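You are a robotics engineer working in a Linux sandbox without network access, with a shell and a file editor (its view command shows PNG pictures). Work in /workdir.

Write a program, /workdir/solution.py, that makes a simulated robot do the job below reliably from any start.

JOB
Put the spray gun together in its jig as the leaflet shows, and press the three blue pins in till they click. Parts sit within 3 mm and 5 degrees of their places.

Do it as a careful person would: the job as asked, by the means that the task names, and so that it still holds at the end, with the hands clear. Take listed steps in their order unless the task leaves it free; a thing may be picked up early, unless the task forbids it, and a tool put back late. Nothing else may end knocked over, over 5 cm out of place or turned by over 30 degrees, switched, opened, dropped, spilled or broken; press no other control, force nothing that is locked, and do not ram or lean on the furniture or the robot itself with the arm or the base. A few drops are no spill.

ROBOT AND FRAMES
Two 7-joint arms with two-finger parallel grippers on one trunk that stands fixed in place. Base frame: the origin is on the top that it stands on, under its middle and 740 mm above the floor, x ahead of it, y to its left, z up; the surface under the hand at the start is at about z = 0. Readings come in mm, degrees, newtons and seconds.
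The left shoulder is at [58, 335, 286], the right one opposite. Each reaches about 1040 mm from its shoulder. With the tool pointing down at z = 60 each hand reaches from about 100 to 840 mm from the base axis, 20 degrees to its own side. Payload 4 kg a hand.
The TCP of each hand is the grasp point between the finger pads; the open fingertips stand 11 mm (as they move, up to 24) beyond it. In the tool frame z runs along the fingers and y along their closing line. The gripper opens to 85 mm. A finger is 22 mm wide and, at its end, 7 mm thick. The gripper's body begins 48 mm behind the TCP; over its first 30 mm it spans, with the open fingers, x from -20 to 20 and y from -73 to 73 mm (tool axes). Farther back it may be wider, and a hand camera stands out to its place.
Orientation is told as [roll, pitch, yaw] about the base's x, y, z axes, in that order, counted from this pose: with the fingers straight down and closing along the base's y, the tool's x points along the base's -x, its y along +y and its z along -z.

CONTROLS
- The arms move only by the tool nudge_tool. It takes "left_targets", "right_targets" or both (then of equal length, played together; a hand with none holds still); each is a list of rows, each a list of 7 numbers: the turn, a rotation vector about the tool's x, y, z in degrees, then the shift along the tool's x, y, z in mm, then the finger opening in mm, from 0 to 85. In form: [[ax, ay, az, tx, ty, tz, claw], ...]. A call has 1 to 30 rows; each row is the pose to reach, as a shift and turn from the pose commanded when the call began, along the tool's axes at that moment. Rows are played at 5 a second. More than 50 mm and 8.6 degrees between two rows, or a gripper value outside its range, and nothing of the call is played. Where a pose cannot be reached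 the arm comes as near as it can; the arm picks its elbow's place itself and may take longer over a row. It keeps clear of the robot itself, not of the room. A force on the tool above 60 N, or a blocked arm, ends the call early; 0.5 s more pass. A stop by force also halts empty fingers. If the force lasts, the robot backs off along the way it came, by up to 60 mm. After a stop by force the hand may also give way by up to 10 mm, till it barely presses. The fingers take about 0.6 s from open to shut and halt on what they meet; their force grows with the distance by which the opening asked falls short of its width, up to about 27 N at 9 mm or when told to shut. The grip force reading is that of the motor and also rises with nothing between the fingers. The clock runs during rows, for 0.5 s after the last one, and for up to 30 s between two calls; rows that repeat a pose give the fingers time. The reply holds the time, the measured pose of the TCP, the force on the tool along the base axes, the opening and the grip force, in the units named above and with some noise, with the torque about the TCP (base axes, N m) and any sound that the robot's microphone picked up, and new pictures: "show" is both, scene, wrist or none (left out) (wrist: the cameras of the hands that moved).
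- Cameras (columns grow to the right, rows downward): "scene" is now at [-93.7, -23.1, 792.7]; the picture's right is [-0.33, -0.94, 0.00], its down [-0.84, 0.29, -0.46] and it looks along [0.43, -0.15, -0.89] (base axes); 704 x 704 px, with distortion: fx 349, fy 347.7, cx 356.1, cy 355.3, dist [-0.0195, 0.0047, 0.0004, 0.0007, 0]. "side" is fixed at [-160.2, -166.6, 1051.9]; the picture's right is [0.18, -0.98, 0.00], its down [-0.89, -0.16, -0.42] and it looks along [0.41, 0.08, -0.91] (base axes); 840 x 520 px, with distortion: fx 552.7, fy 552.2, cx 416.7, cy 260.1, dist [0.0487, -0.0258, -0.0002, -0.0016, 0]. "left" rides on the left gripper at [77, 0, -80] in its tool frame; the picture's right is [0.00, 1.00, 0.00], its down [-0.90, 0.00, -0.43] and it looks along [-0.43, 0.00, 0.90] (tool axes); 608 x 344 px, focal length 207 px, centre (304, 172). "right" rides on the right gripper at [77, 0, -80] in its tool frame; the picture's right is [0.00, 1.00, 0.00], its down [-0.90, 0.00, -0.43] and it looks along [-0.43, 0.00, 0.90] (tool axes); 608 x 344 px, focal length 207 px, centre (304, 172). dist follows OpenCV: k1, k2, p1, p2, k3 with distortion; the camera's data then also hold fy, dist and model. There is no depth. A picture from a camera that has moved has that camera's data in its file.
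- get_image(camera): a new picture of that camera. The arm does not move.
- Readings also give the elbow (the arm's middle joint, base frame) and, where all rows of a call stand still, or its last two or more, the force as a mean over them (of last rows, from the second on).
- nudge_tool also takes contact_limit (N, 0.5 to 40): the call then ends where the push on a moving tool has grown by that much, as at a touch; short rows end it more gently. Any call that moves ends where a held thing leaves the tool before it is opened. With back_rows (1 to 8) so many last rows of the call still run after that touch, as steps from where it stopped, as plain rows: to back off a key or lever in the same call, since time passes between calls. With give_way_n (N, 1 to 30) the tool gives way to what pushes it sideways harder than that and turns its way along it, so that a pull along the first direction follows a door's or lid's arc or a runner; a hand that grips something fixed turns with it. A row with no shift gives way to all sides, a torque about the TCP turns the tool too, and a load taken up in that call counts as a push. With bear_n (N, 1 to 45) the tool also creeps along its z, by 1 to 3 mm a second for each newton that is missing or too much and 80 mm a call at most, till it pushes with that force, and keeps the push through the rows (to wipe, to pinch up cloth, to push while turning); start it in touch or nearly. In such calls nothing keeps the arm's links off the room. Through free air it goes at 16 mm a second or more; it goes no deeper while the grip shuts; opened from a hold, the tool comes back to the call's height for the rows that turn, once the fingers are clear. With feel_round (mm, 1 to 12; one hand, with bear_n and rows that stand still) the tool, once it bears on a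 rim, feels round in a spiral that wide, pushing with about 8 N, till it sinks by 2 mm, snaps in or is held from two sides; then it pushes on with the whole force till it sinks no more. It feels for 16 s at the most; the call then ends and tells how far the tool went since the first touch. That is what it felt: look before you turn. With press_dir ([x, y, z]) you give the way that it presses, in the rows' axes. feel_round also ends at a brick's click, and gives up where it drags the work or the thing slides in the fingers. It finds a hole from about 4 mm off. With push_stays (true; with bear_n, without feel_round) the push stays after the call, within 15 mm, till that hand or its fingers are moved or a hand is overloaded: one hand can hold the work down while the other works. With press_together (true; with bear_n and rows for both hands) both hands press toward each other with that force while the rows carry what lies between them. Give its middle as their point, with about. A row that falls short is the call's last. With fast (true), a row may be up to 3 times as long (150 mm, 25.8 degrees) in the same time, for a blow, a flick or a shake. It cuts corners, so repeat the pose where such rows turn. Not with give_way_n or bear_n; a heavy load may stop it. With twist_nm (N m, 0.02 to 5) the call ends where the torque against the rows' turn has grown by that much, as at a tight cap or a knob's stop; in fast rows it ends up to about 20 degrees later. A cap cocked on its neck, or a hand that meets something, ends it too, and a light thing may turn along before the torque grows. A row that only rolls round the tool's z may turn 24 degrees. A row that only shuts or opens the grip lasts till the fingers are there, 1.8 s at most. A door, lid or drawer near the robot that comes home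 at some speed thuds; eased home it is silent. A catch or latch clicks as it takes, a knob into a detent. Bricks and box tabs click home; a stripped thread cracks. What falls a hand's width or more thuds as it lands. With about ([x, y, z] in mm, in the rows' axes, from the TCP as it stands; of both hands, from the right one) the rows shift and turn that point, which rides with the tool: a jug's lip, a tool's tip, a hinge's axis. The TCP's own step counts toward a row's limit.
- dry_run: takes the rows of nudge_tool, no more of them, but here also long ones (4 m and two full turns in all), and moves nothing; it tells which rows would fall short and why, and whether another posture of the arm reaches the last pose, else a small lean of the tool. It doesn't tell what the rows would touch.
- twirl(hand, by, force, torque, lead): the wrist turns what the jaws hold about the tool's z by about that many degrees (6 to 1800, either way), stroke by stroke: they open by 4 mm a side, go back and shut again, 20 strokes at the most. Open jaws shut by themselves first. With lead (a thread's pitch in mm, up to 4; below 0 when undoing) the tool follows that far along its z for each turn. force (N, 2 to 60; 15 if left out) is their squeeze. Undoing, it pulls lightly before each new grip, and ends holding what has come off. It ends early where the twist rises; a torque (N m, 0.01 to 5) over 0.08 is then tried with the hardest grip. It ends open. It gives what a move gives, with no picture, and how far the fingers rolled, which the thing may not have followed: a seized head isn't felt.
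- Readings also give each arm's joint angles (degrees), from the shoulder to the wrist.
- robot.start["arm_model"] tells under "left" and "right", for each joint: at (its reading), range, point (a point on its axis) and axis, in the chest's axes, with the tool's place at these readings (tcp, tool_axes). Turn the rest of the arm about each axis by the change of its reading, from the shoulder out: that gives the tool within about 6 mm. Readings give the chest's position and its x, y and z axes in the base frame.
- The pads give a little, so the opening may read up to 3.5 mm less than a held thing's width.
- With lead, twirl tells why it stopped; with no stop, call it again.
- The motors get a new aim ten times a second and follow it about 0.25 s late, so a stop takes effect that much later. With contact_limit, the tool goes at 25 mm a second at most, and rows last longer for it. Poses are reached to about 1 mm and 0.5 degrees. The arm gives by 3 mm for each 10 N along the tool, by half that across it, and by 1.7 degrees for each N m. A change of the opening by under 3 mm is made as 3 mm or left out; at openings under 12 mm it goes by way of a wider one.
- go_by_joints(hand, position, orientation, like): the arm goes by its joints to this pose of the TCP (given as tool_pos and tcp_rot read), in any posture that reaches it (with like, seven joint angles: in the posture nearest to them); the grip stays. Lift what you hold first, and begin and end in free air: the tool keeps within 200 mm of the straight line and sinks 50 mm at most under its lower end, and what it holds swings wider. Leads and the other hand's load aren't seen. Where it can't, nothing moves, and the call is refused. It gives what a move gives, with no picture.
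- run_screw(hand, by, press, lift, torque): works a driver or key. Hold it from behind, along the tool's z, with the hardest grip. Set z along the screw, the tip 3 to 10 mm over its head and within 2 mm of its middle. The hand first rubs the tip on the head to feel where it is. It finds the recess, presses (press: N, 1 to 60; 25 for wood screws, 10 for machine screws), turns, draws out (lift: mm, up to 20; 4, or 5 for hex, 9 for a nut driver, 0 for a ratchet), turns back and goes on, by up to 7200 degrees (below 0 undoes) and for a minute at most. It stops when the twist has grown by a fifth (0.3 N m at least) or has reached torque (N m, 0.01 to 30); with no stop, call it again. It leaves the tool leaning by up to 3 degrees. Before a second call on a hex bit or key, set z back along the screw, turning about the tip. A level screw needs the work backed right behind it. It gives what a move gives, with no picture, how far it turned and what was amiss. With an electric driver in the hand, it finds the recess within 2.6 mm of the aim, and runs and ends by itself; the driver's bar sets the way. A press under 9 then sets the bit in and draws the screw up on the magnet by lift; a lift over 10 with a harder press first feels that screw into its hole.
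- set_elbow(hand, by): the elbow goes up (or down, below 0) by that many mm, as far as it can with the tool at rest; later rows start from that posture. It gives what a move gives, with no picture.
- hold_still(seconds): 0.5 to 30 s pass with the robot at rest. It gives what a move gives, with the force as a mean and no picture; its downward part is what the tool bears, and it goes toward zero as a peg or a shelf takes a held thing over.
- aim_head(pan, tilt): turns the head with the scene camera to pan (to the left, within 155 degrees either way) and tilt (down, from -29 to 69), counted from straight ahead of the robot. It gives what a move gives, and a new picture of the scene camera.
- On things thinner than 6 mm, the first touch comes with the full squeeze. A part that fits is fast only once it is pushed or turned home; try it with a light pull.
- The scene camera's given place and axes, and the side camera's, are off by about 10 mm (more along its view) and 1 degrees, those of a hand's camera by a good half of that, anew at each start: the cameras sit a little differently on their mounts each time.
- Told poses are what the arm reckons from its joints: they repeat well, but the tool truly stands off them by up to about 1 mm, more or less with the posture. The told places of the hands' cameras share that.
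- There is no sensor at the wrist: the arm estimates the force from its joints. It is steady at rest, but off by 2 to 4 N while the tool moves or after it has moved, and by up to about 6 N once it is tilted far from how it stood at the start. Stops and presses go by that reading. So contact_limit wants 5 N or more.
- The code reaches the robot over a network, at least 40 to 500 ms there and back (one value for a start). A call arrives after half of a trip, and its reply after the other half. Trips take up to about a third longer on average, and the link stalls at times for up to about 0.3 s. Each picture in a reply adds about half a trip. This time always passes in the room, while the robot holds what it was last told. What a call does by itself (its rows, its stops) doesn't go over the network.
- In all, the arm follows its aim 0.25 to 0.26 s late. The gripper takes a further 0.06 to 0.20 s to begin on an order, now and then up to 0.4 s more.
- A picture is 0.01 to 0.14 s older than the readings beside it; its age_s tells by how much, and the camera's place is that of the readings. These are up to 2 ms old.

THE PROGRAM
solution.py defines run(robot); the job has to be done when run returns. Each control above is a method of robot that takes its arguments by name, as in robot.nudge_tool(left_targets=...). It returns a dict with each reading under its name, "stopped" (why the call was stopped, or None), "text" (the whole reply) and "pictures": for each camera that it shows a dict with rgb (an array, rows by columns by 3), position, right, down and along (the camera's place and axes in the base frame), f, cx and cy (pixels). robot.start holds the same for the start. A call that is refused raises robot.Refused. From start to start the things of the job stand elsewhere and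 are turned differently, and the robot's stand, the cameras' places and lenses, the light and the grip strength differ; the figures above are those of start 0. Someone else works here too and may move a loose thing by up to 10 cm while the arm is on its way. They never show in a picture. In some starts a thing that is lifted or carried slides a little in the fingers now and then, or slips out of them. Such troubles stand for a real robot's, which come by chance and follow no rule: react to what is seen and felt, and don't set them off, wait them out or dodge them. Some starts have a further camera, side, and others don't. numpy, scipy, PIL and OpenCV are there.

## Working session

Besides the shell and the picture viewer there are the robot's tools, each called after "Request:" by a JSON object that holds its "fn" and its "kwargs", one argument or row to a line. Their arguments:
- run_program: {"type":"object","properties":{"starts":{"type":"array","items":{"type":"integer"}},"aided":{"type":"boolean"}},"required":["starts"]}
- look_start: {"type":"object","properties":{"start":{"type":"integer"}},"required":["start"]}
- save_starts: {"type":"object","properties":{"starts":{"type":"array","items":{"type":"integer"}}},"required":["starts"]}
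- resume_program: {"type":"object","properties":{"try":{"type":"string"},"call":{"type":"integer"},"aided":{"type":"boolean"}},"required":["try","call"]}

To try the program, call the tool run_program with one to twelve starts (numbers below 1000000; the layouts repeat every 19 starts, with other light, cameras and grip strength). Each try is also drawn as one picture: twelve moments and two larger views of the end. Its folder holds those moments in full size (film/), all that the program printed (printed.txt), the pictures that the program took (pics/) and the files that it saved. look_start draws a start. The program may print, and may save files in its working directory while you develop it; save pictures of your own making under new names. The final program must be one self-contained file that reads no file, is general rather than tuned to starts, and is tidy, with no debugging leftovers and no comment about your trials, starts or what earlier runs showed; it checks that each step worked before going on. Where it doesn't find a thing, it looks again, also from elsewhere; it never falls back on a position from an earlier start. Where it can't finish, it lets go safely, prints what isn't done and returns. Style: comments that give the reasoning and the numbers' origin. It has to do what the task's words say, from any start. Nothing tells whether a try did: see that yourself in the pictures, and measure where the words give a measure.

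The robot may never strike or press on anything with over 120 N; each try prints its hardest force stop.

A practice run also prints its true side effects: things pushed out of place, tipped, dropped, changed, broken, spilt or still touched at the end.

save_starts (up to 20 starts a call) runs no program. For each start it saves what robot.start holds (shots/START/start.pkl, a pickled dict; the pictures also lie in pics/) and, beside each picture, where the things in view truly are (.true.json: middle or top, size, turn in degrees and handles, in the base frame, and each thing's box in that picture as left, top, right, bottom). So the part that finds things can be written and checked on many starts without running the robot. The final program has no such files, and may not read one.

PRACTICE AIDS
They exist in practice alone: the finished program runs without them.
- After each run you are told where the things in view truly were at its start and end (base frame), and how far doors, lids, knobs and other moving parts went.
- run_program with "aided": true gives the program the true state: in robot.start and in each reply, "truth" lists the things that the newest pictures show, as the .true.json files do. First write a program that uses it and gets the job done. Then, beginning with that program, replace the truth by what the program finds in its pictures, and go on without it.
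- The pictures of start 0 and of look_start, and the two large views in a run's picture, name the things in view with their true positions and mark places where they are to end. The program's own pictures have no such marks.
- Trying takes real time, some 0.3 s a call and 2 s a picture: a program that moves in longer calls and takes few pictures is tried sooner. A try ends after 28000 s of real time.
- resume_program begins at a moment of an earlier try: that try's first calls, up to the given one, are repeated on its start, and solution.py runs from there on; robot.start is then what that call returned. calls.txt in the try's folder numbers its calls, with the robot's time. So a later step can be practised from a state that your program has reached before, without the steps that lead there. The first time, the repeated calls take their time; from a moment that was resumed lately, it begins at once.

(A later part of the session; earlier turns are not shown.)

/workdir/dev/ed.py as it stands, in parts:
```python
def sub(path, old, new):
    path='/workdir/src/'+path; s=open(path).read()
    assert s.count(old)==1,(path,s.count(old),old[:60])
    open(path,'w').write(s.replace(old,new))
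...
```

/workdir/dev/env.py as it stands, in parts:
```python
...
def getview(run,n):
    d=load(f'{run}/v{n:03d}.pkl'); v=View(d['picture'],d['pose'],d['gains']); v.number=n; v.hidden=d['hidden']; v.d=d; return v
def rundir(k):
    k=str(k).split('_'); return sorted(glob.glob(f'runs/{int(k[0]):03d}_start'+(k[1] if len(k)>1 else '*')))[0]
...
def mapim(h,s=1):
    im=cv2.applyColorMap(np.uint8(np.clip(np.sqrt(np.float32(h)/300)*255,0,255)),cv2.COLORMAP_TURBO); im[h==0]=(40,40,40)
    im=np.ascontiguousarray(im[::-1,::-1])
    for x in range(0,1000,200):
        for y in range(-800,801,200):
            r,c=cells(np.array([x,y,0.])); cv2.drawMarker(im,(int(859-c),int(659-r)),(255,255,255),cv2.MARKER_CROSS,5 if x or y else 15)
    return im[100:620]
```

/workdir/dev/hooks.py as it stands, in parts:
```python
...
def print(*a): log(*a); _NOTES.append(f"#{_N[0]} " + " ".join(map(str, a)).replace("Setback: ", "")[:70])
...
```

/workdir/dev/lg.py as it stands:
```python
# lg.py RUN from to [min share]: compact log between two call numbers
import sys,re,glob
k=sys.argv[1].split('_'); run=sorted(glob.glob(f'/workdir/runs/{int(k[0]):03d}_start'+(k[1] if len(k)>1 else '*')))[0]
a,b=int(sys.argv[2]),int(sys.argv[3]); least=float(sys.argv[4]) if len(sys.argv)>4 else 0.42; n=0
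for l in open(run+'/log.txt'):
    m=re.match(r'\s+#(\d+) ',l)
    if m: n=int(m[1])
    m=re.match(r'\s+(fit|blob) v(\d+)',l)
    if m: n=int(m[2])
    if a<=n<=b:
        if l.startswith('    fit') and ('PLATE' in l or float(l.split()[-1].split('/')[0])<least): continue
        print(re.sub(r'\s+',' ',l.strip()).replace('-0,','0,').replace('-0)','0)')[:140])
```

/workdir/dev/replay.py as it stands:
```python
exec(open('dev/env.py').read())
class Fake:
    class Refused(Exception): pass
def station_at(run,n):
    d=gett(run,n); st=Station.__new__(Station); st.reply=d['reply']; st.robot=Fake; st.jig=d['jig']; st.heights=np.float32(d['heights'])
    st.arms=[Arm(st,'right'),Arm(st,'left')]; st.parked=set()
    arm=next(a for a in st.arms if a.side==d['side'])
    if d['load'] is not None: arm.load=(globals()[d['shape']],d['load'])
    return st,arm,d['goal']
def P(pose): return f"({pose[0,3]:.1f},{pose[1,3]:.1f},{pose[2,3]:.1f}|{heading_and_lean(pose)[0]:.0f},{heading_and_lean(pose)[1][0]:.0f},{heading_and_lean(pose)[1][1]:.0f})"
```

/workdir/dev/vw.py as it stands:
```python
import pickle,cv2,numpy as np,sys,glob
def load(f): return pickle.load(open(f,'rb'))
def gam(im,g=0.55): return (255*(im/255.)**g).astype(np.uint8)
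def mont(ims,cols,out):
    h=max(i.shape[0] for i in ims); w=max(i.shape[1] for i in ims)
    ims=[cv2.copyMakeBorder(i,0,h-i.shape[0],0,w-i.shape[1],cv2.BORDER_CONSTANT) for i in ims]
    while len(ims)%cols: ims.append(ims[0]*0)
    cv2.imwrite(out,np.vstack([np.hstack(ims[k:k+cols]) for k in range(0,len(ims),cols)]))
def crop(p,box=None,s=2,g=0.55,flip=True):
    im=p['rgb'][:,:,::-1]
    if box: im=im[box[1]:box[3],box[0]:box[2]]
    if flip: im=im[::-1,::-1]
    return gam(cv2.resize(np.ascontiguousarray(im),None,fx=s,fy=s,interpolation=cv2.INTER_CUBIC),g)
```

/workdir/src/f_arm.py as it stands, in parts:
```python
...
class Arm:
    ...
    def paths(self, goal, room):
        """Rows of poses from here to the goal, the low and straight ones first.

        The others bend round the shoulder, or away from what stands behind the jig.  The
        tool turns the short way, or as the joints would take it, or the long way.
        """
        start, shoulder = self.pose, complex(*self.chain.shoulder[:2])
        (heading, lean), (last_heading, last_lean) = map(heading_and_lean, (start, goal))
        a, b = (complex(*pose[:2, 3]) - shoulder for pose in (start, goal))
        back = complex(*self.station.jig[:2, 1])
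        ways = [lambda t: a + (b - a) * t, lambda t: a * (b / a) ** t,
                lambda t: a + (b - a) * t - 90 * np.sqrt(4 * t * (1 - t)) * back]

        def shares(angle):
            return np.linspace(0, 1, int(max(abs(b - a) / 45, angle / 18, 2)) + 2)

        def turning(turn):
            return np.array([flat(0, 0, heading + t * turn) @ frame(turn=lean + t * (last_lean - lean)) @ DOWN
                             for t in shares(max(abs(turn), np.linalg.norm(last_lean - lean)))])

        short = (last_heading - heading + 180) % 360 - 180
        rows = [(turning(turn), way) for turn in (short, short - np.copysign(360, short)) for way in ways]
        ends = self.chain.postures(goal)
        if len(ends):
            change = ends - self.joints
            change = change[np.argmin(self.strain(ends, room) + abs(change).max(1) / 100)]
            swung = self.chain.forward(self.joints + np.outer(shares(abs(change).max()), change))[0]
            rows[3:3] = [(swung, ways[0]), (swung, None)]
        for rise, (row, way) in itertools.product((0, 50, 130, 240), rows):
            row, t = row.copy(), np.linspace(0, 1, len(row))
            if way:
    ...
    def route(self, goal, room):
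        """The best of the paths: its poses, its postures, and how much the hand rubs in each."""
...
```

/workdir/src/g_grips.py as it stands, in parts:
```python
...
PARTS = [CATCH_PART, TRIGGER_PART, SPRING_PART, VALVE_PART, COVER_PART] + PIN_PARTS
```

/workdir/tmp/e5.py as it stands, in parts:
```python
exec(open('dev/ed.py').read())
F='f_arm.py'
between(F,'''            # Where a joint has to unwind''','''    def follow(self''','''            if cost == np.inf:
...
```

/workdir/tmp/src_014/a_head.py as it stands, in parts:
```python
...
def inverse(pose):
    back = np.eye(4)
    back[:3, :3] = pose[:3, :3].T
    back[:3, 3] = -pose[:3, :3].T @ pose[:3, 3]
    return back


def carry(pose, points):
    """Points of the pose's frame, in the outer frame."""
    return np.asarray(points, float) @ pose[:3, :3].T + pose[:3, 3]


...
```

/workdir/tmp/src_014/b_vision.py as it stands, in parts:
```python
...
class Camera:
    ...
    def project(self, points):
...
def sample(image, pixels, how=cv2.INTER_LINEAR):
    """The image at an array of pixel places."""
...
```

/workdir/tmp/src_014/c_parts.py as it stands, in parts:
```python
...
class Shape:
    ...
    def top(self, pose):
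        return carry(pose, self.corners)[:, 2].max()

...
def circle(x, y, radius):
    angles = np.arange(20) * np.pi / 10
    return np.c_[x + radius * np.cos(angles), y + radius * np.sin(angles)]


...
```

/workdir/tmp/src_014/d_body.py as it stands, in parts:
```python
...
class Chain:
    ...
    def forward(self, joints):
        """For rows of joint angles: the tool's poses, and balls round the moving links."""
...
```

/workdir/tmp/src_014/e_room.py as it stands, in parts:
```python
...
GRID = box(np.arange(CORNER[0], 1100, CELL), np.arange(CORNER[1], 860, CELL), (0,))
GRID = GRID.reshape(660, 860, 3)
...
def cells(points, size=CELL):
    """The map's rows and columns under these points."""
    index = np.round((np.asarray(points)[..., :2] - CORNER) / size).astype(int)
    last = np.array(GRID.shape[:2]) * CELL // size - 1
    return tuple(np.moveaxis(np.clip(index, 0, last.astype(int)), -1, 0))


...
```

View /workdir/tmp/a.png

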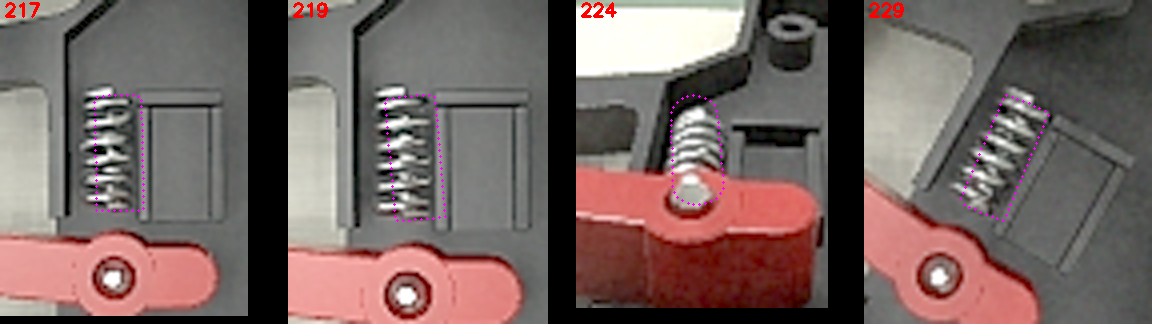

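```bash
cd /workdir; python3 dev/lg.py 19_5 70 125 0.9 | cut -c1-150
```

```text
#70 239s l go (32.7,-91.2,73.8|65,0,-15) q[88,43,-15,94,17,60,5]
fit v71 TRIGGER [-1.4 -0.8 1. 0.5 2.3 -0.1] 0.93/123
#72 244s l nu (35.0,-86.8,29.6|65,0,-15) gap 21.7 F[0, -1, 0]
#73 246s l nu (35.0,-86.9,29.8|65,0,-15) gap 11.9 F[0, -1, 0]
#74 248s l nu (34.5,-86.5,77.8|65,0,-15) gap 11.9 F[0, 1, -1] off[-0.6 -1. -0.5]
TRUTH trigger [65, -36, 58, -33, 0]
#75 252s l go (34.9,-86.6,317.8|65,0,-15) q[85,27,-19,73,12,96,11] off[-0.5 -0.5 -0.4]
TRUTH trigger [65, -36, 298, -33, 0]
#76 255s l go (70.3,-91.3,317.7|115,0,-15) q[74,27,-19,72,2,95,-26] off[-0.1 -0.4 0.2]
TRUTH trigger [51, -36, 297, 17, 0]
#77 257s l nu (82.2,-91.8,326.3|129,-19,-8) gap 25.9 F[0, 2, 0] thud
TRUTH trigger [105, -34, 10, -166, 180]
#78 259s l nu (81.8,-92.0,326.0|131,0,-15) gap 0.0 F[0, 1, -1]
#79 260s l nu (81.8,-92.0,325.8|131,0,-15) gap 0.0 F[0, 1, -1]
Setback: DROP trig.
#80 262s l nu (82.2,-91.8,326.2|131,0,-15) gap 5.9 F[-1, 0, 0]
#81 265s l nu (85.1,-95.5,370.5|131,0,-15) gap 85.0 F[0, 0, 0]
===== trigger at call 81
options (47.9,7.7,0.0|[0. 0. 0.]) 120 lF51:18.2 lF33:18.6 lF43:19.0 lF35:20.0
#82 273s l go (81.5,-44.4,127.2|0,0,25) q[34,41,-51,110,8,47,96]
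options (132.9,36.9,0.0|[ 0. 0. -30.]) 120 lD0:4.8 lD2:10.0 rD0:10.3 lD5:11.3
#84 278s l go (140.3,-8.2,126.9|0,0,25) q[32,35,-37,112,-3,50,117]
fit v85 TRIGGER [-0.6 0.3 0.1 0. -0. 0.4] 0.97/131
fit v85 TRIGGER [-0.4 0.3 0.8 0.6 -2. 0.3] 0.99/130
options (91.6,16.3,19.1|[-21.7 178.7 0. ]) 0 lF68:13.6 lF70:16.7 lF69:19.6 rF68:21.4
#86 285s l go (124.0,-56.8,140.2|69,0,8) q[74,20,-3,118,-7,35,39]
#87 287s l go (115.7,-80.6,72.1|104,0,0) q[103,36,30,112,-28,40,21]
fit v88 TRIGGER [-0.6 0.2 0.6 -1.3 2.8 -0.1] 0.90/148
#89 293s l nu (115.2,-80.2,27.2|104,0,0) gap 26.2 F[-1, 1, 0]
#90 294s l nu (115.2,-80.3,27.4|104,0,0) gap 11.9 F[-1, 1, 0]
TRUTH trigger [99, -36, 10, -158, 180]
#91 297s l nu (115.5,-80.2,74.6|104,0,0) gap 11.9 F[-1, -1, -1] off[ 0.5 5.8 -0.2]
TRUTH trigger [99, -36, 57, -158, 180]
#92 302s l go (154.2,104.9,97.7|204,-16,-39) q[47,38,15,121,-34,65,-29] off[ 1.2 5.8 -0.2]
TRUTH trigger [113, 81, 112, -65, 138]
#93 306s l go (303.0,138.0,130.3|-360,-90,0) q[-18,72,9,133,-67,89,-64] off[1.4 5.6 0.3]
TRUTH trigger [349, 120, 125, -177, 90]
#95 308s r nu (173.2,-640.1,339.8|-70,0,0) gap 30.1 F[-1, 2, 1]
#96 316s r go (365.9,-0.3,145.3|182,-84,-9) q[3,61,-1,123,-86,83,88]
#97 318s r go (378.3,41.9,133.0|174,-89,-10) q[11,68,1,124,-101,93,96]
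#98 322s r nu (377.9,102.1,132.4|174,-89,-10) gap 30.4 F[-2, -1, 1]
#99 324s r nu (378.3,101.4,131.7|173,-89,-12) gap 12.9 F[0, -1, -5]
TRUTH trigger [350, 120, 131, -172, 90]
#100 326s l nu (302.9,138.3,132.5|357,-90,-5) gap 35.3 F[0, 1, -4] off[ 0.4 4.5 -0.4]
TRUTH trigger [350, 121, 131, -153, 90]
#101 328s l nu (299.8,194.5,131.9|357,-91,-4) gap 35.3 F[1, 0, -3]
Setback: a move fell short.
#102 335s r go (271.8,74.6,154.6|170,-13,-47) q[50,47,25,90,-54,89,-14] off[1.2 0.9 0.4]
TRUTH trigger [239, 76, 160, -101, 49]
#103 341s r go (165.4,48.2,76.2|144,0,0) q[99,34,34,116,-30,39,-80] off[1.5 0.6 0.2]
TRUTH trigger [141, 59, 57, -120, 0]
#104 345s r nu (165.3,47.7,29.0|144,0,0) gap 11.9 F[-1, 0, 4] off[ 1.2 0.1 -0. ]
TRUTH trigger [141, 59, 10, -120, 0]
lower trigger short -0.0
#105 346s r nu (165.4,47.8,29.0|144,0,0) gap 17.8 F[-1, 1, 2] off[ 1.2 0.3 -0. ]
#106 349s r nu (165.5,47.6,73.9|144,0,0) gap 85.0 F[-3, 0, 1]
===== trigger at call 106
options (185.2,33.1,0.0|[ -0. -0. -120.]) 120 rD0:0.5 rD2:2.4 rD3:3.0 rD5:4.4
#107 351s l go (295.6,195.1,131.1|356,-91,-4) q[-25,71,14,128,-57,92,-65] UNLIKE[-4,14,78,99,-13,86,-78] stopped (left hand): the arm was bl
TRAVEL FAILED 106 (173.0,640.0,340.0|-20,0,0) stopped (left hand): the arm was blocked (forearm on something outside)
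#108 360s r go (398.6,-426.1,239.8|179,0,0) q[32,15,60,110,-15,64,33]
#109 365s r go (173.3,-640.5,340.2|200,0,0) q[8,14,96,99,-14,82,110]
#110 366s l go (289.8,196.7,131.5|-6,-90,-4) q[-24,70,14,128,-56,91,-66] UNLIKE[-4,14,78,99,-13,86,-78] stopped (left hand): the arm was blo
TRAVEL FAILED 109 (173.0,640.0,340.0|-20,0,0) stopped (left hand): the arm was blocked (forearm on something outside)
Setback: stopped (left hand): the arm was blocked (forearm on something outside).
===== trigger at call 110
options (185.2,33.1,0.0|[ -0. -0. -120.]) 120 rD0:0.5 rD2:2.4 rD3:3.0 rD5:4.4
#111 369s l go (285.8,204.8,129.2|-8,-87,-5) q[-24,68,16,128,-54,90,-66] UNLIKE[-3,14,78,99,-13,86,-77] stopped (left hand): the arm was blo
TRAVEL FAILED 110 (173.0,640.0,340.0|-20,0,0) stopped (left hand): the arm was blocked (forearm on something outside)
#112 375s l go (184.1,596.6,318.5|-19,-9,-1) q[3,18,90,101,-16,88,-71]
#113 377s l go (173.0,640.1,339.8|-20,0,0) q[6,17,98,99,-17,84,-66]
options (314.6,-95.3,0.0|[0. 0. 0.]) 120 rD0:0.6 rD2:2.4 rD3:3.4 rD5:4.4
#120 396s r go (276.6,-205.3,162.3|134,0,21) q[122,31,94,137,-17,41,-63]
#121 399s r go (296.9,-118.6,126.5|120,0,25) q[100,35,54,120,-5,47,-105]
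options (240.7,-47.4,0.0|[0. 0. 0.]) 120 rD0:1.1 rD2:2.4 lD0:4.2 rD5:4.4
#123 402s r go (222.6,-69.8,127.3|120,0,25) q[102,31,38,116,2,54,-127]
options (430.6,-47.4,0.0|[0. 0. 0.]) 120 rD0:1.1 rD3:3.5 rD5:5.0 lD0:5.1
#125 406s r go (413.1,-70.8,126.8|120,0,25) q[74,38,33,100,5,53,-109]
options (240.7,-247.4,0.0|[0. 0. 0.]) 120 lD0:5.6 lD2:7.2 lD3:8.2 lD5:9.1
```

```bash
cd /workdir; cat dev/t_routes.py; python3 - <<'E'
import json,glob
seen={}
for f in glob.glob('shots/*/pics/*scene*.true.json')[:40]:
    d=json.load(open(f))
    for t in (d if isinstance(d,list) else d.get('things',d.get('truth',[]))):
        seen.setdefault(t['name'],(t.get('size'),t.get('centre',t.get('top'))))
for k,v in seen.items(): print(k,v)
E
```

```text
exec(open('dev/replay.py').read())
def gett(run,n): return pickle.load(gzip.open(sorted(glob.glob(f'{run}/[xt]{n:03d}.pkl.gz'))[-1]))
tot=0
for run in sorted(sum([glob.glob(f'runs/{int(k):03d}_start*') for k in sys.argv[1:]],[])):
    for f in sorted(glob.glob(run+'/[xt][0-9]*.pkl.gz')):
        n=int(f[-10:-7]); st,arm,goal=station_at(run,n); st.fitted={}
        if np.linalg.norm(st.arms[arm is st.arms[0]].pose[:3,3]-[0,0,340])<500 and n<12: st.parked={arm}
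        room=st.room(arm,True); tot+=1
        try:
            poses,postures,rubs=arm.route(goal,room)
            j=np.abs(np.diff(postures,axis=0)).max(1)
            if j.max()>60: print(run[5:],n,'jump',j.max().round(),'at',P(poses[j.argmax()]),'from',P(arm.pose))
        except Mishap as e: print(run[5:],n,e,P(arm.pose),P(goal))
print(tot)
safety catch ([28.0, 37.0, 19.0], [226.0, -46.0, 10.0])
trigger ([19.0, 146.0, 19.0], [192.0, -191.0, 10.0])
gun valve ([194.0, 202.0, 19.0], [374.0, 78.0, 10.0])
gun cover ([187.0, 182.0, 14.0], [205.0, -502.0, 7.0])
trigger spring ([25.0, 11.0, 11.0], [359.0, 107.0, 25.0])
push pin ([12.0, 12.0, 27.0], [380.0, -59.0, 6.0])
leaflet ([420.0, 193.0, 265.0], [610.0, -220.0, 133.0])
pump manifold ([176.0, 50.0, 56.0], [440.0, 330.0, 28.0])
plunger seal ([28.0, 28.0, 9.0], [340.0, 277.0, 5.0])
gun shell ([187.0, 182.0, 28.0], [364.0, -199.0, 20.0])
parts block ([110.0, 76.0, 22.0], [338.0, 114.0, 11.0])
brass ring ([30.0, 30.0, 10.0], [270.0, 277.0, 5.0])
```

```bash
cd /workdir; cat dev/replay.py; cat > tmp/t1.py <<'E'
exec(open('dev/replay.py').read())
def gett(run,n): return pickle.load(gzip.open(sorted(glob.glob(f'{run}/[xt]{n:03d}.pkl.gz'))[-1]))
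run=rundir('19_5'); st,arm,goal=station_at(run,106); st.fitted={}
room=st.room(arm,True)
im=mapim(st.heights).copy()
for q,c in (([-18,72,9,133,-67,89,-64],(255,255,255)),(arm.joints,(0,0,255))):
    b=arm.chain.forward(np.array(q,float))[1][0]
    print(np.c_[b,b[:,2]-room.under_links[cells(b,10)]].round()[12:])
    for x in b[8:]:
        r,cc=cells(x[:3]); cv2.circle(im,(int(859-cc),int(659-r-100)),int(x[3]/2),c,1)
v=getview(run,204); 
G=GRID[::-1,::-1][100:620]; top=np.uint8(np.clip(sample(v.rgb,v.project(G)),0,255))[...,::-1]
cv2.imwrite('tmp/a.png',np.hstack([im[150:,100:600],top[150:,100:600]]))
E
python3 tmp/t1.py
```

```text
exec(open('dev/env.py').read())
class Fake:
    class Refused(Exception): pass
def station_at(run,n):
    d=gett(run,n); st=Station.__new__(Station); st.reply=d['reply']; st.robot=Fake; st.jig=d['jig']; st.heights=np.float32(d['heights'])
    st.arms=[Arm(st,'right'),Arm(st,'left')]; st.parked=set()
    arm=next(a for a in st.arms if a.side==d['side'])
    if d['load'] is not None: arm.load=(globals()[d['shape']],d['load'])
    return st,arm,d['goal']
def P(pose): return f"({pose[0,3]:.1f},{pose[1,3]:.1f},{pose[2,3]:.1f}|{heading_and_lean(pose)[0]:.0f},{heading_and_lean(pose)[1][0]:.0f},{heading_and_lean(pose)[1][1]:.0f})"
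[[358. 449. 246.  48. 133.]
 [337. 448. 204.  48.  99.]
 [316. 447. 162.  48.  81.]
 [302. 446. 134.  42.  57.]
 [302. 397. 134.  42.  26.]
 [302. 347. 134.  42.  35.]
 [301. 298. 135.  42.  40.]
 [301. 248. 135.  42.  58.]]
[[349. 502. 245.  48. 150.]
 [330. 503. 202.  48. 125.]
 [312. 503. 158.  48.  81.]
 [300. 504. 129.  42.  52.]
 [300. 454. 130.  42.  53.]
 [299. 405. 131.  42.  23.]
 [299. 355. 132.  42.  33.]
 [299. 306. 133.  42.  34.]]
```

View /workdir/tmp/a.png

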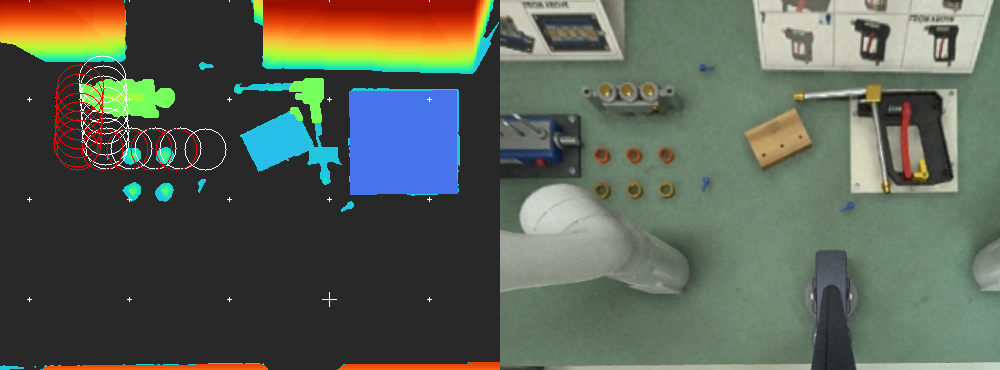

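```bash
cd /workdir; python3 dev/lg.py 19_5 0 16 0.9 | cut -c1-150; ls runs/019_start5/v0[0-6]*; cat > tmp/t1.py <<'E'
exec(open('dev/env.py').read())
run=rundir('19_5'); ims=[]
for f in sorted(glob.glob(run+'/v0[0-9]*.pkl')):
    v=getview(run,int(f[-7:-4]))
    if v.d['tool'] is None and len(ims)<3:
        im=np.uint8(np.clip(v.rgb[...,::-1],0,255)).copy(); cs,_=cv2.findContours(v.hidden,cv2.RETR_LIST,cv2.CHAIN_APPROX_SIMPLE); cv2.drawContours(im,cs,-1,(0,140,255),1); cv2.putText(im,f[-7:-4],(4,170),0,.6,(0,0,255),2); ims.append(im[150:500])
mont(ims,2,'tmp/a.png')
E
python3 tmp/t1.py
```

```text
===== safety catch at call 0
fit v2 SHELL [ 4.8 -3.9 3.5] 0.90/136
#3 14s l go (226.1,572.0,325.6|-74,-9,-5) q[15,17,88,100,-12,88,-30]
#4 16s l go (172.8,640.4,340.2|-20,0,0) q[0,30,108,99,-28,91,-50]
#6 19s r go (345.9,-144.7,154.8|0,0,25) q[1,37,-35,99,7,71,142]
#8 33s r go (378.9,-70.5,95.0|120,0,25) q[77,40,32,105,5,49,-113]
#10 38s r go (387.3,-162.9,92.0|206,0,14) q[9,24,-24,132,44,15,-45]
#11 42s r go (389.9,-199.7,90.7|240,0,10) q[-24,36,-55,127,48,31,-5]
#13 48s r go (334.9,-174.1,95.2|-60,0,25) q[-34,46,-61,123,24,38,80]
options (355.8,219.1,0.0|[ 0. 0. -18.]) 120 lD0:6.4 rD1:6.8 lD2:7.3 rD0:7.4
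#15 58s r go (187.6,-597.7,317.8|-69,0,2) q[-134,29,-100,102,27,86,140]
#16 60s r go (172.9,-640.3,340.1|-70,0,0) q[-134,28,-96,96,28,88,146]
runs/019_start5/v002.pkl
runs/019_start5/v005.pkl
runs/019_start5/v007.pkl
runs/019_start5/v009.pkl
runs/019_start5/v012.pkl
runs/019_start5/v014.pkl
runs/019_start5/v017.pkl
runs/019_start5/v020.pkl
runs/019_start5/v022.pkl
runs/019_start5/v024.pkl
runs/019_start5/v026.pkl
runs/019_start5/v029.pkl
runs/019_start5/v032.pkl
runs/019_start5/v043.pkl
runs/019_start5/v046.pkl
runs/019_start5/v052.pkl
runs/019_start5/v056.pkl
runs/019_start5/v058.pkl
runs/019_start5/v063.pkl
runs/019_start5/v066.pkl
```

View /workdir/tmp/a.png

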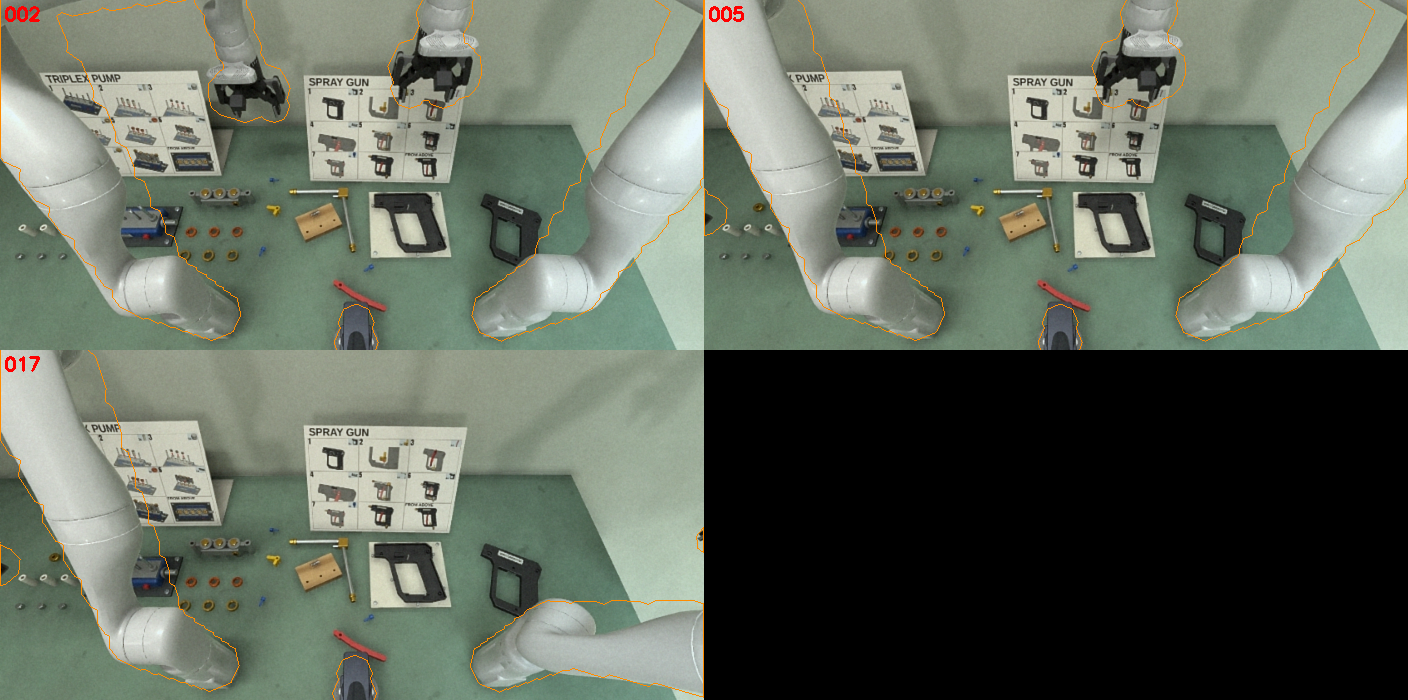

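```bash
cd /workdir; cat dev/t_opt.py | head -30; cat > dev/ck.py <<'E'
exec(open('dev/replay.py').read())
class _Loader(pickle.Unpickler):
    def persistent_load(self, k): return PARTS[k[1]] if k[0] == 'part' else [*PARTS[k[1]].grips, *PARTS[k[1]].ferry, *PARTS[k[1]].passing][k[2]] if k[0] == 'grip' else globals()[k[1]] if k[0] == 'name' else Fake
def cks(run): return sorted(int(f.split('ck')[-1][:-7]) for f in glob.glob(run+'/ck*.pkl.gz'))
def getck(run,n): return _Loader(gzip.open(f'{run}/ck{n}.pkl.gz')).load()[0]
E
cat > tmp/t1.py <<'E'
exec(open('dev/ck.py').read())
ims=[]
for r in ['19_1','19_2','19_4','19_5','15_0','15_3']:
    run=rundir(r)
    try: job=getck(run,cks(run)[0])
    except Exception as e: print(r,e); continue
    st=job.station; st.heights=None; st.room(st.arms[0])
    im=mapim(st.heights).copy(); un=~st.bench.seen[::-1,::-1][100:620]; im[un]=im[un]//2+np.uint8([100,0,100]); ims.append(cv2.resize(im,None,fx=.7,fy=.7))
mont(ims,3,'tmp/a.png')
E
python3 tmp/t1.py
```

```text
exec(open('dev/env.py').read())
class R:
    class Refused(Exception): pass
for n in map(int,sys.argv[1:]):
    R.start=load(f'shots/{n}/start.pkl'); st=Station(R); T={}
    for f in glob.glob(f'shots/{n}/pics/*.true.json'):
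        d=json.load(open(f))
        for t in (d if isinstance(d,list) else d.get('things',d)): T[t['name'],tuple(t['centre'])]=t
    T=list(T.values()); get=lambda name:[t for t in T if t['name']==name]
    st.jig=st.plate=true_pose(get('gun shell')[0]); pic=R.start['pictures']['scene']; v=View(pic,told_pose(pic),st.gains['scene'])
    v.hidden=v.mask(balls_shape(np.vstack([STAND]+[a.chain.body(a.joints) for a in st.arms])+[0,0,0,5]),np.eye(4)); st.take_in(v)
    for t in get('parts block'): st.note_slab(BLOCK,true_pose(t))
    st.reply=dict(st.reply); st.reply['left_joint angles']=[7,17,99,99,-17,84,-66]; st.reply['right_joint angles']=[-135,27,-95,96,27,87,58]; st.parked=set(st.arms)
    for a in st.arms: a.mount=np.eye(4)
    job=Job(st); out=[]; t0=time.time()
    for part,name in zip(PARTS,('safety catch','trigger','trigger spring','gun valve','gun cover','push pin')):
        for t in get(name):
            pose=true_pose(t)
            if name=='push pin': pose=flat(*t['centre'][:2],t['yaw'],5.75)@frame((-13.4,0,0))
            w=job.options(part,pose,120)[0]
            out.append(f"{name.split()[-1][:3]} {w.arm.side[0]}{'F' if w.place is None else 'D'}{w.cost:.0f}")
    print(n,' | '.join(out),round(time.time()-t0))
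```

View /workdir/tmp/a.png

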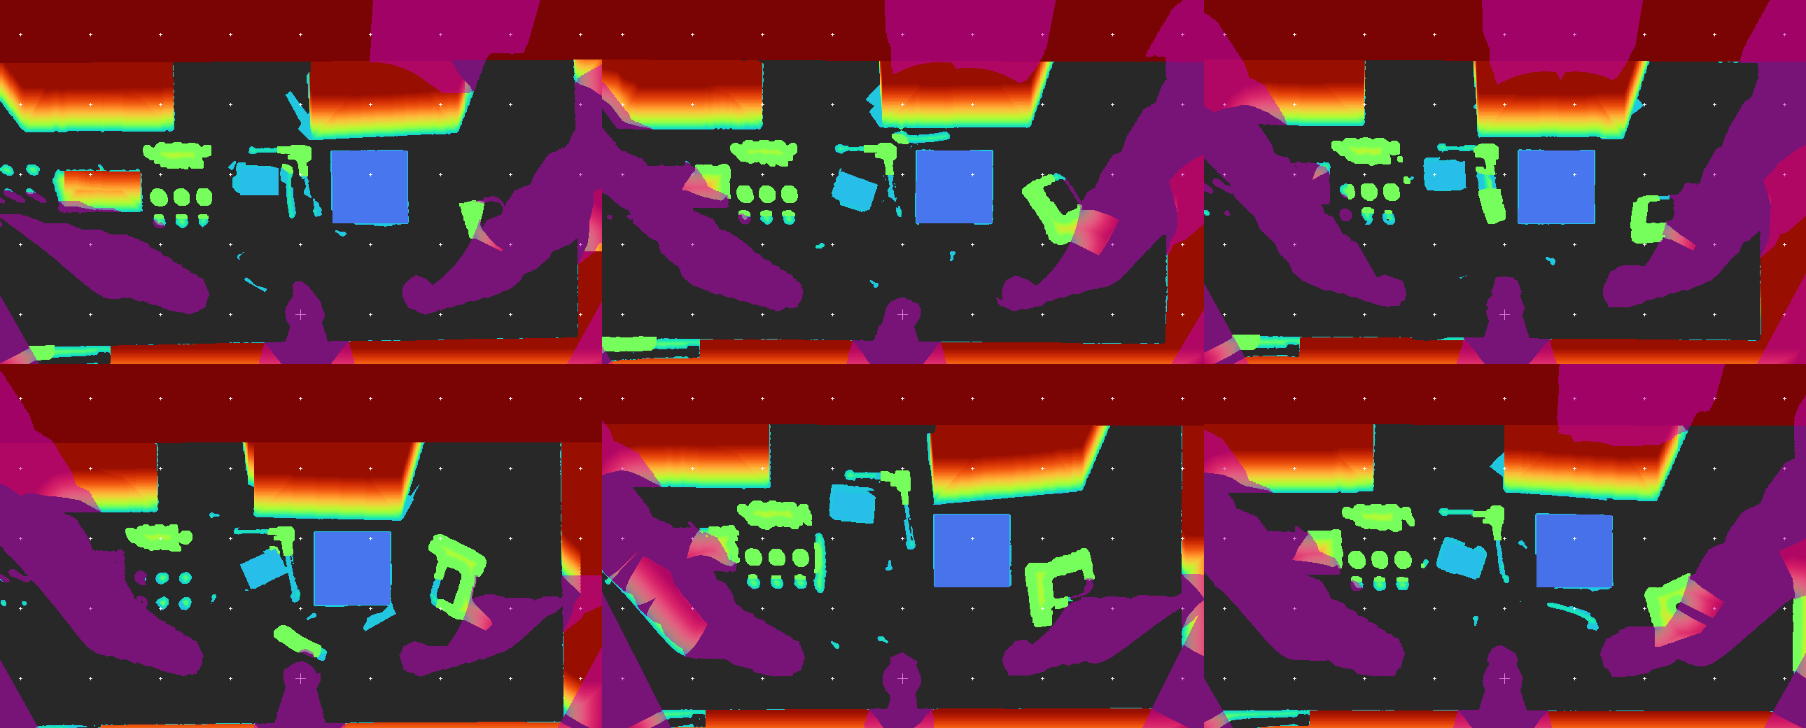

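```bash
cd /workdir; cat dev/ed.py; cat > tmp/t2.py <<'E'
exec(open('dev/replay.py').read())
def gett(run,n): return pickle.load(gzip.open(sorted(glob.glob(f'{run}/[xt]{n:03d}.pkl.gz'))[-1]))
tot=0; t0=time.time()
for run in sorted(sum([glob.glob(f'runs/{int(k):03d}_start*') for k in sys.argv[1:]],[])):
    for f in sorted(glob.glob(run+'/[xt][0-9]*.pkl.gz')):
        n=int(f[-10:-7]); st,arm,goal=station_at(run,n); st.fitted={}
        if not arm.load: continue
        room=st.room(arm,True); tot+=1
        try:
            poses,postures,rubs=arm.route(goal,room)
            rise=poses[:,2,3].max()-max(poses[0,2,3],poses[-1,2,3])
            if rise>20: print(run[5:],n,gett(run,n)['shape'],'rise',round(rise),P(arm.pose),P(goal))
        except Mishap as e: print(run[5:],n,e,P(arm.pose),P(goal))
print(tot,time.time()-t0)
E
python3 tmp/t2.py 13 15 19
```

```text
def sub(path, old, new):
    path='/workdir/src/'+path; s=open(path).read()
    assert s.count(old)==1,(path,s.count(old),old[:60])
    open(path,'w').write(s.replace(old,new))
def between(path, a, b, new):
    """replace from the start of a up to (not including) b"""
    path='/workdir/src/'+path; s=open(path).read()
    assert s.count(a)==1,(path,s.count(a),a); i=s.index(a); j=len(s) if b is None else s.index(b,i+1)
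    open(path,'w').write(s[:i]+new+s[j:])
013_start14 32 CATCH rise 50 (405.7,206.3,82.9|36,-0,0) (254.1,-229.6,82.2|10,0,0)
013_start15 81 COVER rise 50 (219.1,-524.9,71.7|262,0,0) (322.1,-301.1,71.9|192,-0,-0)
013_start17 93 COVER rise 50 (327.7,-509.8,71.6|-62,-0,0) (372.4,-250.7,71.4|191,0,-0)
013_start17 209 PIN rise 50 (454.8,43.5,73.6|243,0,49) (418.2,-248.1,85.3|-50,0,-30)
013_start17 241 PIN rise 50 (489.9,123.3,73.6|240,0,51) (285.0,-261.7,85.4|-51,0,-30)
013_start18 102 COVER rise 130 (357.8,-621.5,73.3|137,-0,-12) (276.4,-299.9,73.6|192,0,-12)
015_start13 37 CATCH rise 50 (46.8,-94.2,77.2|140,0,-0) (501.8,170.4,77.0|130,0,-0)
015_start13 49 CATCH rise 50 (500.4,172.2,82.5|-49,-0,0) (205.6,-229.6,82.6|10,0,0)
015_start17 102 COVER rise 50 (327.8,-509.8,72.2|-61,0,-0) (373.4,-249.9,72.2|192,-0,-0)
015_start17 229 PIN rise 50 (487.4,167.1,74.1|235,0,49) (298.1,-257.9,85.4|-90,0,-30)
015_start18 111 COVER rise 130 (357.3,-621.2,73.7|137,-0,-12) (276.9,-299.8,73.6|192,0,-12)
015_start18 199 PIN rise 50 (200.3,-91.0,70.9|32,-0,59) (196.8,-308.8,84.9|269,-0,-30)
015_start3 163 PIN rise 50 (189.9,74.6,70.7|-7,-0,61) (414.5,-248.3,85.8|-51,0,-31)
019_start1 48 CATCH rise 50 (193.8,-28.9,69.5|-28,-0,60) (420.2,-403.7,69.8|90,0,60)
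019_start1 122 TRIGGER rise 50 (234.4,-92.5,74.7|19,0,0) (318.6,107.9,97.1|0,45,0)
019_start4 241 PIN rise 50 (245.5,5.5,73.7|-54,0,49) (406.5,-71.5,85.7|-10,0,-30)
019_start4 310 PIN rise 50 (240.4,47.9,70.7|-30,0,60) (418.0,-198.8,85.6|-50,0,-30)
019_start4 343 PIN rise 50 (263.9,127.1,74.0|-77,-0,49) (308.8,-239.8,85.4|130,-0,-30)Traceback (most recent call last):
  File "/workdir/tmp/t2.py", line 6, in <module>
    n=int(f[-10:-7]); st,arm,goal=station_at(run,n); st.fitted={}
                                  ~~~~~~~~~~^^^^^^^
  File "<string>", line 5, in station_at
  File "/workdir/tmp/t2.py", line 2, in gett
    def gett(run,n): return pickle.load(gzip.open(sorted(glob.glob(f'{run}/[xt]{n:03d}.pkl.gz'))[-1]))
                                                  ~~~~~~~~~~~~~~~~~~~~~~~~~~~~~~~~~~~~~~~~~~~~~~^^^^
IndexError: list index out of range
```

```bash
cd /workdir; cp -r src tmp/src_019; sed -i "s#\[xt\]\[0-9\]\*.pkl.gz')):#[xt][0-9][0-9][0-9].pkl.gz')):#" tmp/t2.py dev/t_routes.py; python3 - <<'E'
exec(open('dev/ed.py').read())
sub('f_arm.py','''        The others bend round the shoulder, or away from what stands behind the jig.  The
        tool turns the short way, or as the joints would take it, or the long way.
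''','''        The others bend round the shoulder or away from what stands behind the jig, or they
        do most of the turning at one end.  The tool turns the short way, or as the joints
        would take it, or the long way.
''')
sub('f_arm.py','''                lambda t: a + (b - a) * t - 90 * np.sqrt(4 * t * (1 - t)) * back]
''','''                lambda t: a + (b - a) * t - 90 * np.sqrt(4 * t * (1 - t)) * back,
                lambda t: a + (b - a) * t ** 3, lambda t: b + (a - b) * (1 - t) ** 3]
''')
E
python3 tmp/t2.py 13 15 19
```

```text
013_start15 81 COVER rise 50 (219.1,-524.9,71.7|262,0,0) (322.1,-301.1,71.9|192,-0,-0)
013_start17 93 COVER rise 50 (327.7,-509.8,71.6|-62,-0,0) (372.4,-250.7,71.4|191,0,-0)
013_start18 102 COVER rise 50 (357.8,-621.5,73.3|137,-0,-12) (276.4,-299.9,73.6|192,0,-12)
015_start13 37 CATCH rise 50 (46.8,-94.2,77.2|140,0,-0) (501.8,170.4,77.0|130,0,-0)
015_start13 49 CATCH rise 50 (500.4,172.2,82.5|-49,-0,0) (205.6,-229.6,82.6|10,0,0)
015_start17 102 COVER rise 50 (327.8,-509.8,72.2|-61,0,-0) (373.4,-249.9,72.2|192,-0,-0)
015_start18 111 COVER rise 50 (357.3,-621.2,73.7|137,-0,-12) (276.9,-299.8,73.6|192,0,-12)
019_start1 48 CATCH rise 50 (193.8,-28.9,69.5|-28,-0,60) (420.2,-403.7,69.8|90,0,60)
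019_start1 122 TRIGGER rise 50 (234.4,-92.5,74.7|19,0,0) (318.6,107.9,97.1|0,45,0)
019_start4 310 PIN rise 50 (240.4,47.9,70.7|-30,0,60) (418.0,-198.8,85.6|-50,0,-30)
158 8.530479907989502
```

```bash
cd /workdir; cp tmp/src_019/f_arm.py src/f_arm.py; python3 - <<'E'
exec(open('dev/ed.py').read())
sub('f_arm.py','''        The others bend round the shoulder, or away from what stands behind the jig.  The
        tool turns the short way, or as the joints would take it, or the long way.
''','''        The others bend round the shoulder, or away from what stands behind the jig.  The
        tool turns the short way, or as the joints would take it, or the long way; or it
        does all of its turning at one end.
''')
sub('f_arm.py','''        rows = [(turning(turn), way) for turn in (short, short - np.copysign(360, short)) for way in ways]
''','''        turns = [turning(short), turning(short - np.copysign(360, short))]
        rows = list(itertools.product(turns, ways))
        for row in turns:
            first, last = np.repeat(row[[0, -1], None], len(row), 1)
            rows += [(np.vstack([row, last]), lambda t: ways[0](np.maximum(2 * t - 1, 0))),
                     (np.vstack([first, row]), lambda t: ways[0](np.minimum(2 * t, 1)))]
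''')
E
python3 tmp/t2.py 13 15 19
```

```text
013_start15 81 COVER rise 50 (219.1,-524.9,71.7|262,0,0) (322.1,-301.1,71.9|192,-0,-0)
015_start13 37 CATCH rise 50 (46.8,-94.2,77.2|140,0,-0) (501.8,170.4,77.0|130,0,-0)
015_start13 49 CATCH rise 50 (500.4,172.2,82.5|-49,-0,0) (205.6,-229.6,82.6|10,0,0)
019_start1 48 CATCH rise 50 (193.8,-28.9,69.5|-28,-0,60) (420.2,-403.7,69.8|90,0,60)
019_start1 122 TRIGGER rise 50 (234.4,-92.5,74.7|19,0,0) (318.6,107.9,97.1|0,45,0)
158 8.375575065612793
```

```bash
cd /workdir; cat > tmp/t1.py <<'E'
exec(open('dev/ck.py').read())
run=rundir('19_5'); job=getck(run,cks(run)[0]); st=job.station; ims=[]
vs=[v for v in st.overviews if v.dist is None]
print(len(vs))
for v in (vs[1],vs[3]):
    xs=np.arange(-100,100,.22); G=np.dstack([*np.meshgrid(xs,-xs),np.full((len(xs),)*2,20.)])
    im=gam(np.uint8(np.clip(sample(v.rgb,v.project(carry(st.jig,G)),cv2.INTER_CUBIC)*1.6,0,255))[...,::-1].copy(),.6)
    for x in range(-80,100,20):
        for y in range(-80,100,20): cv2.drawMarker(im,(int((x+100)/.22),int((100-y)/.22)),(0,0,255) if x or y else (255,0,0),cv2.MARKER_CROSS,5)
    print(carry(inverse(st.jig),v.eye)); ims.append(im)
mont(ims,2,'tmp/a.png')
E
python3 tmp/t1.py
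```

```text
8
[-45.28  84.85 207.1 ]
[ -6.8    0.27 207.17]
```

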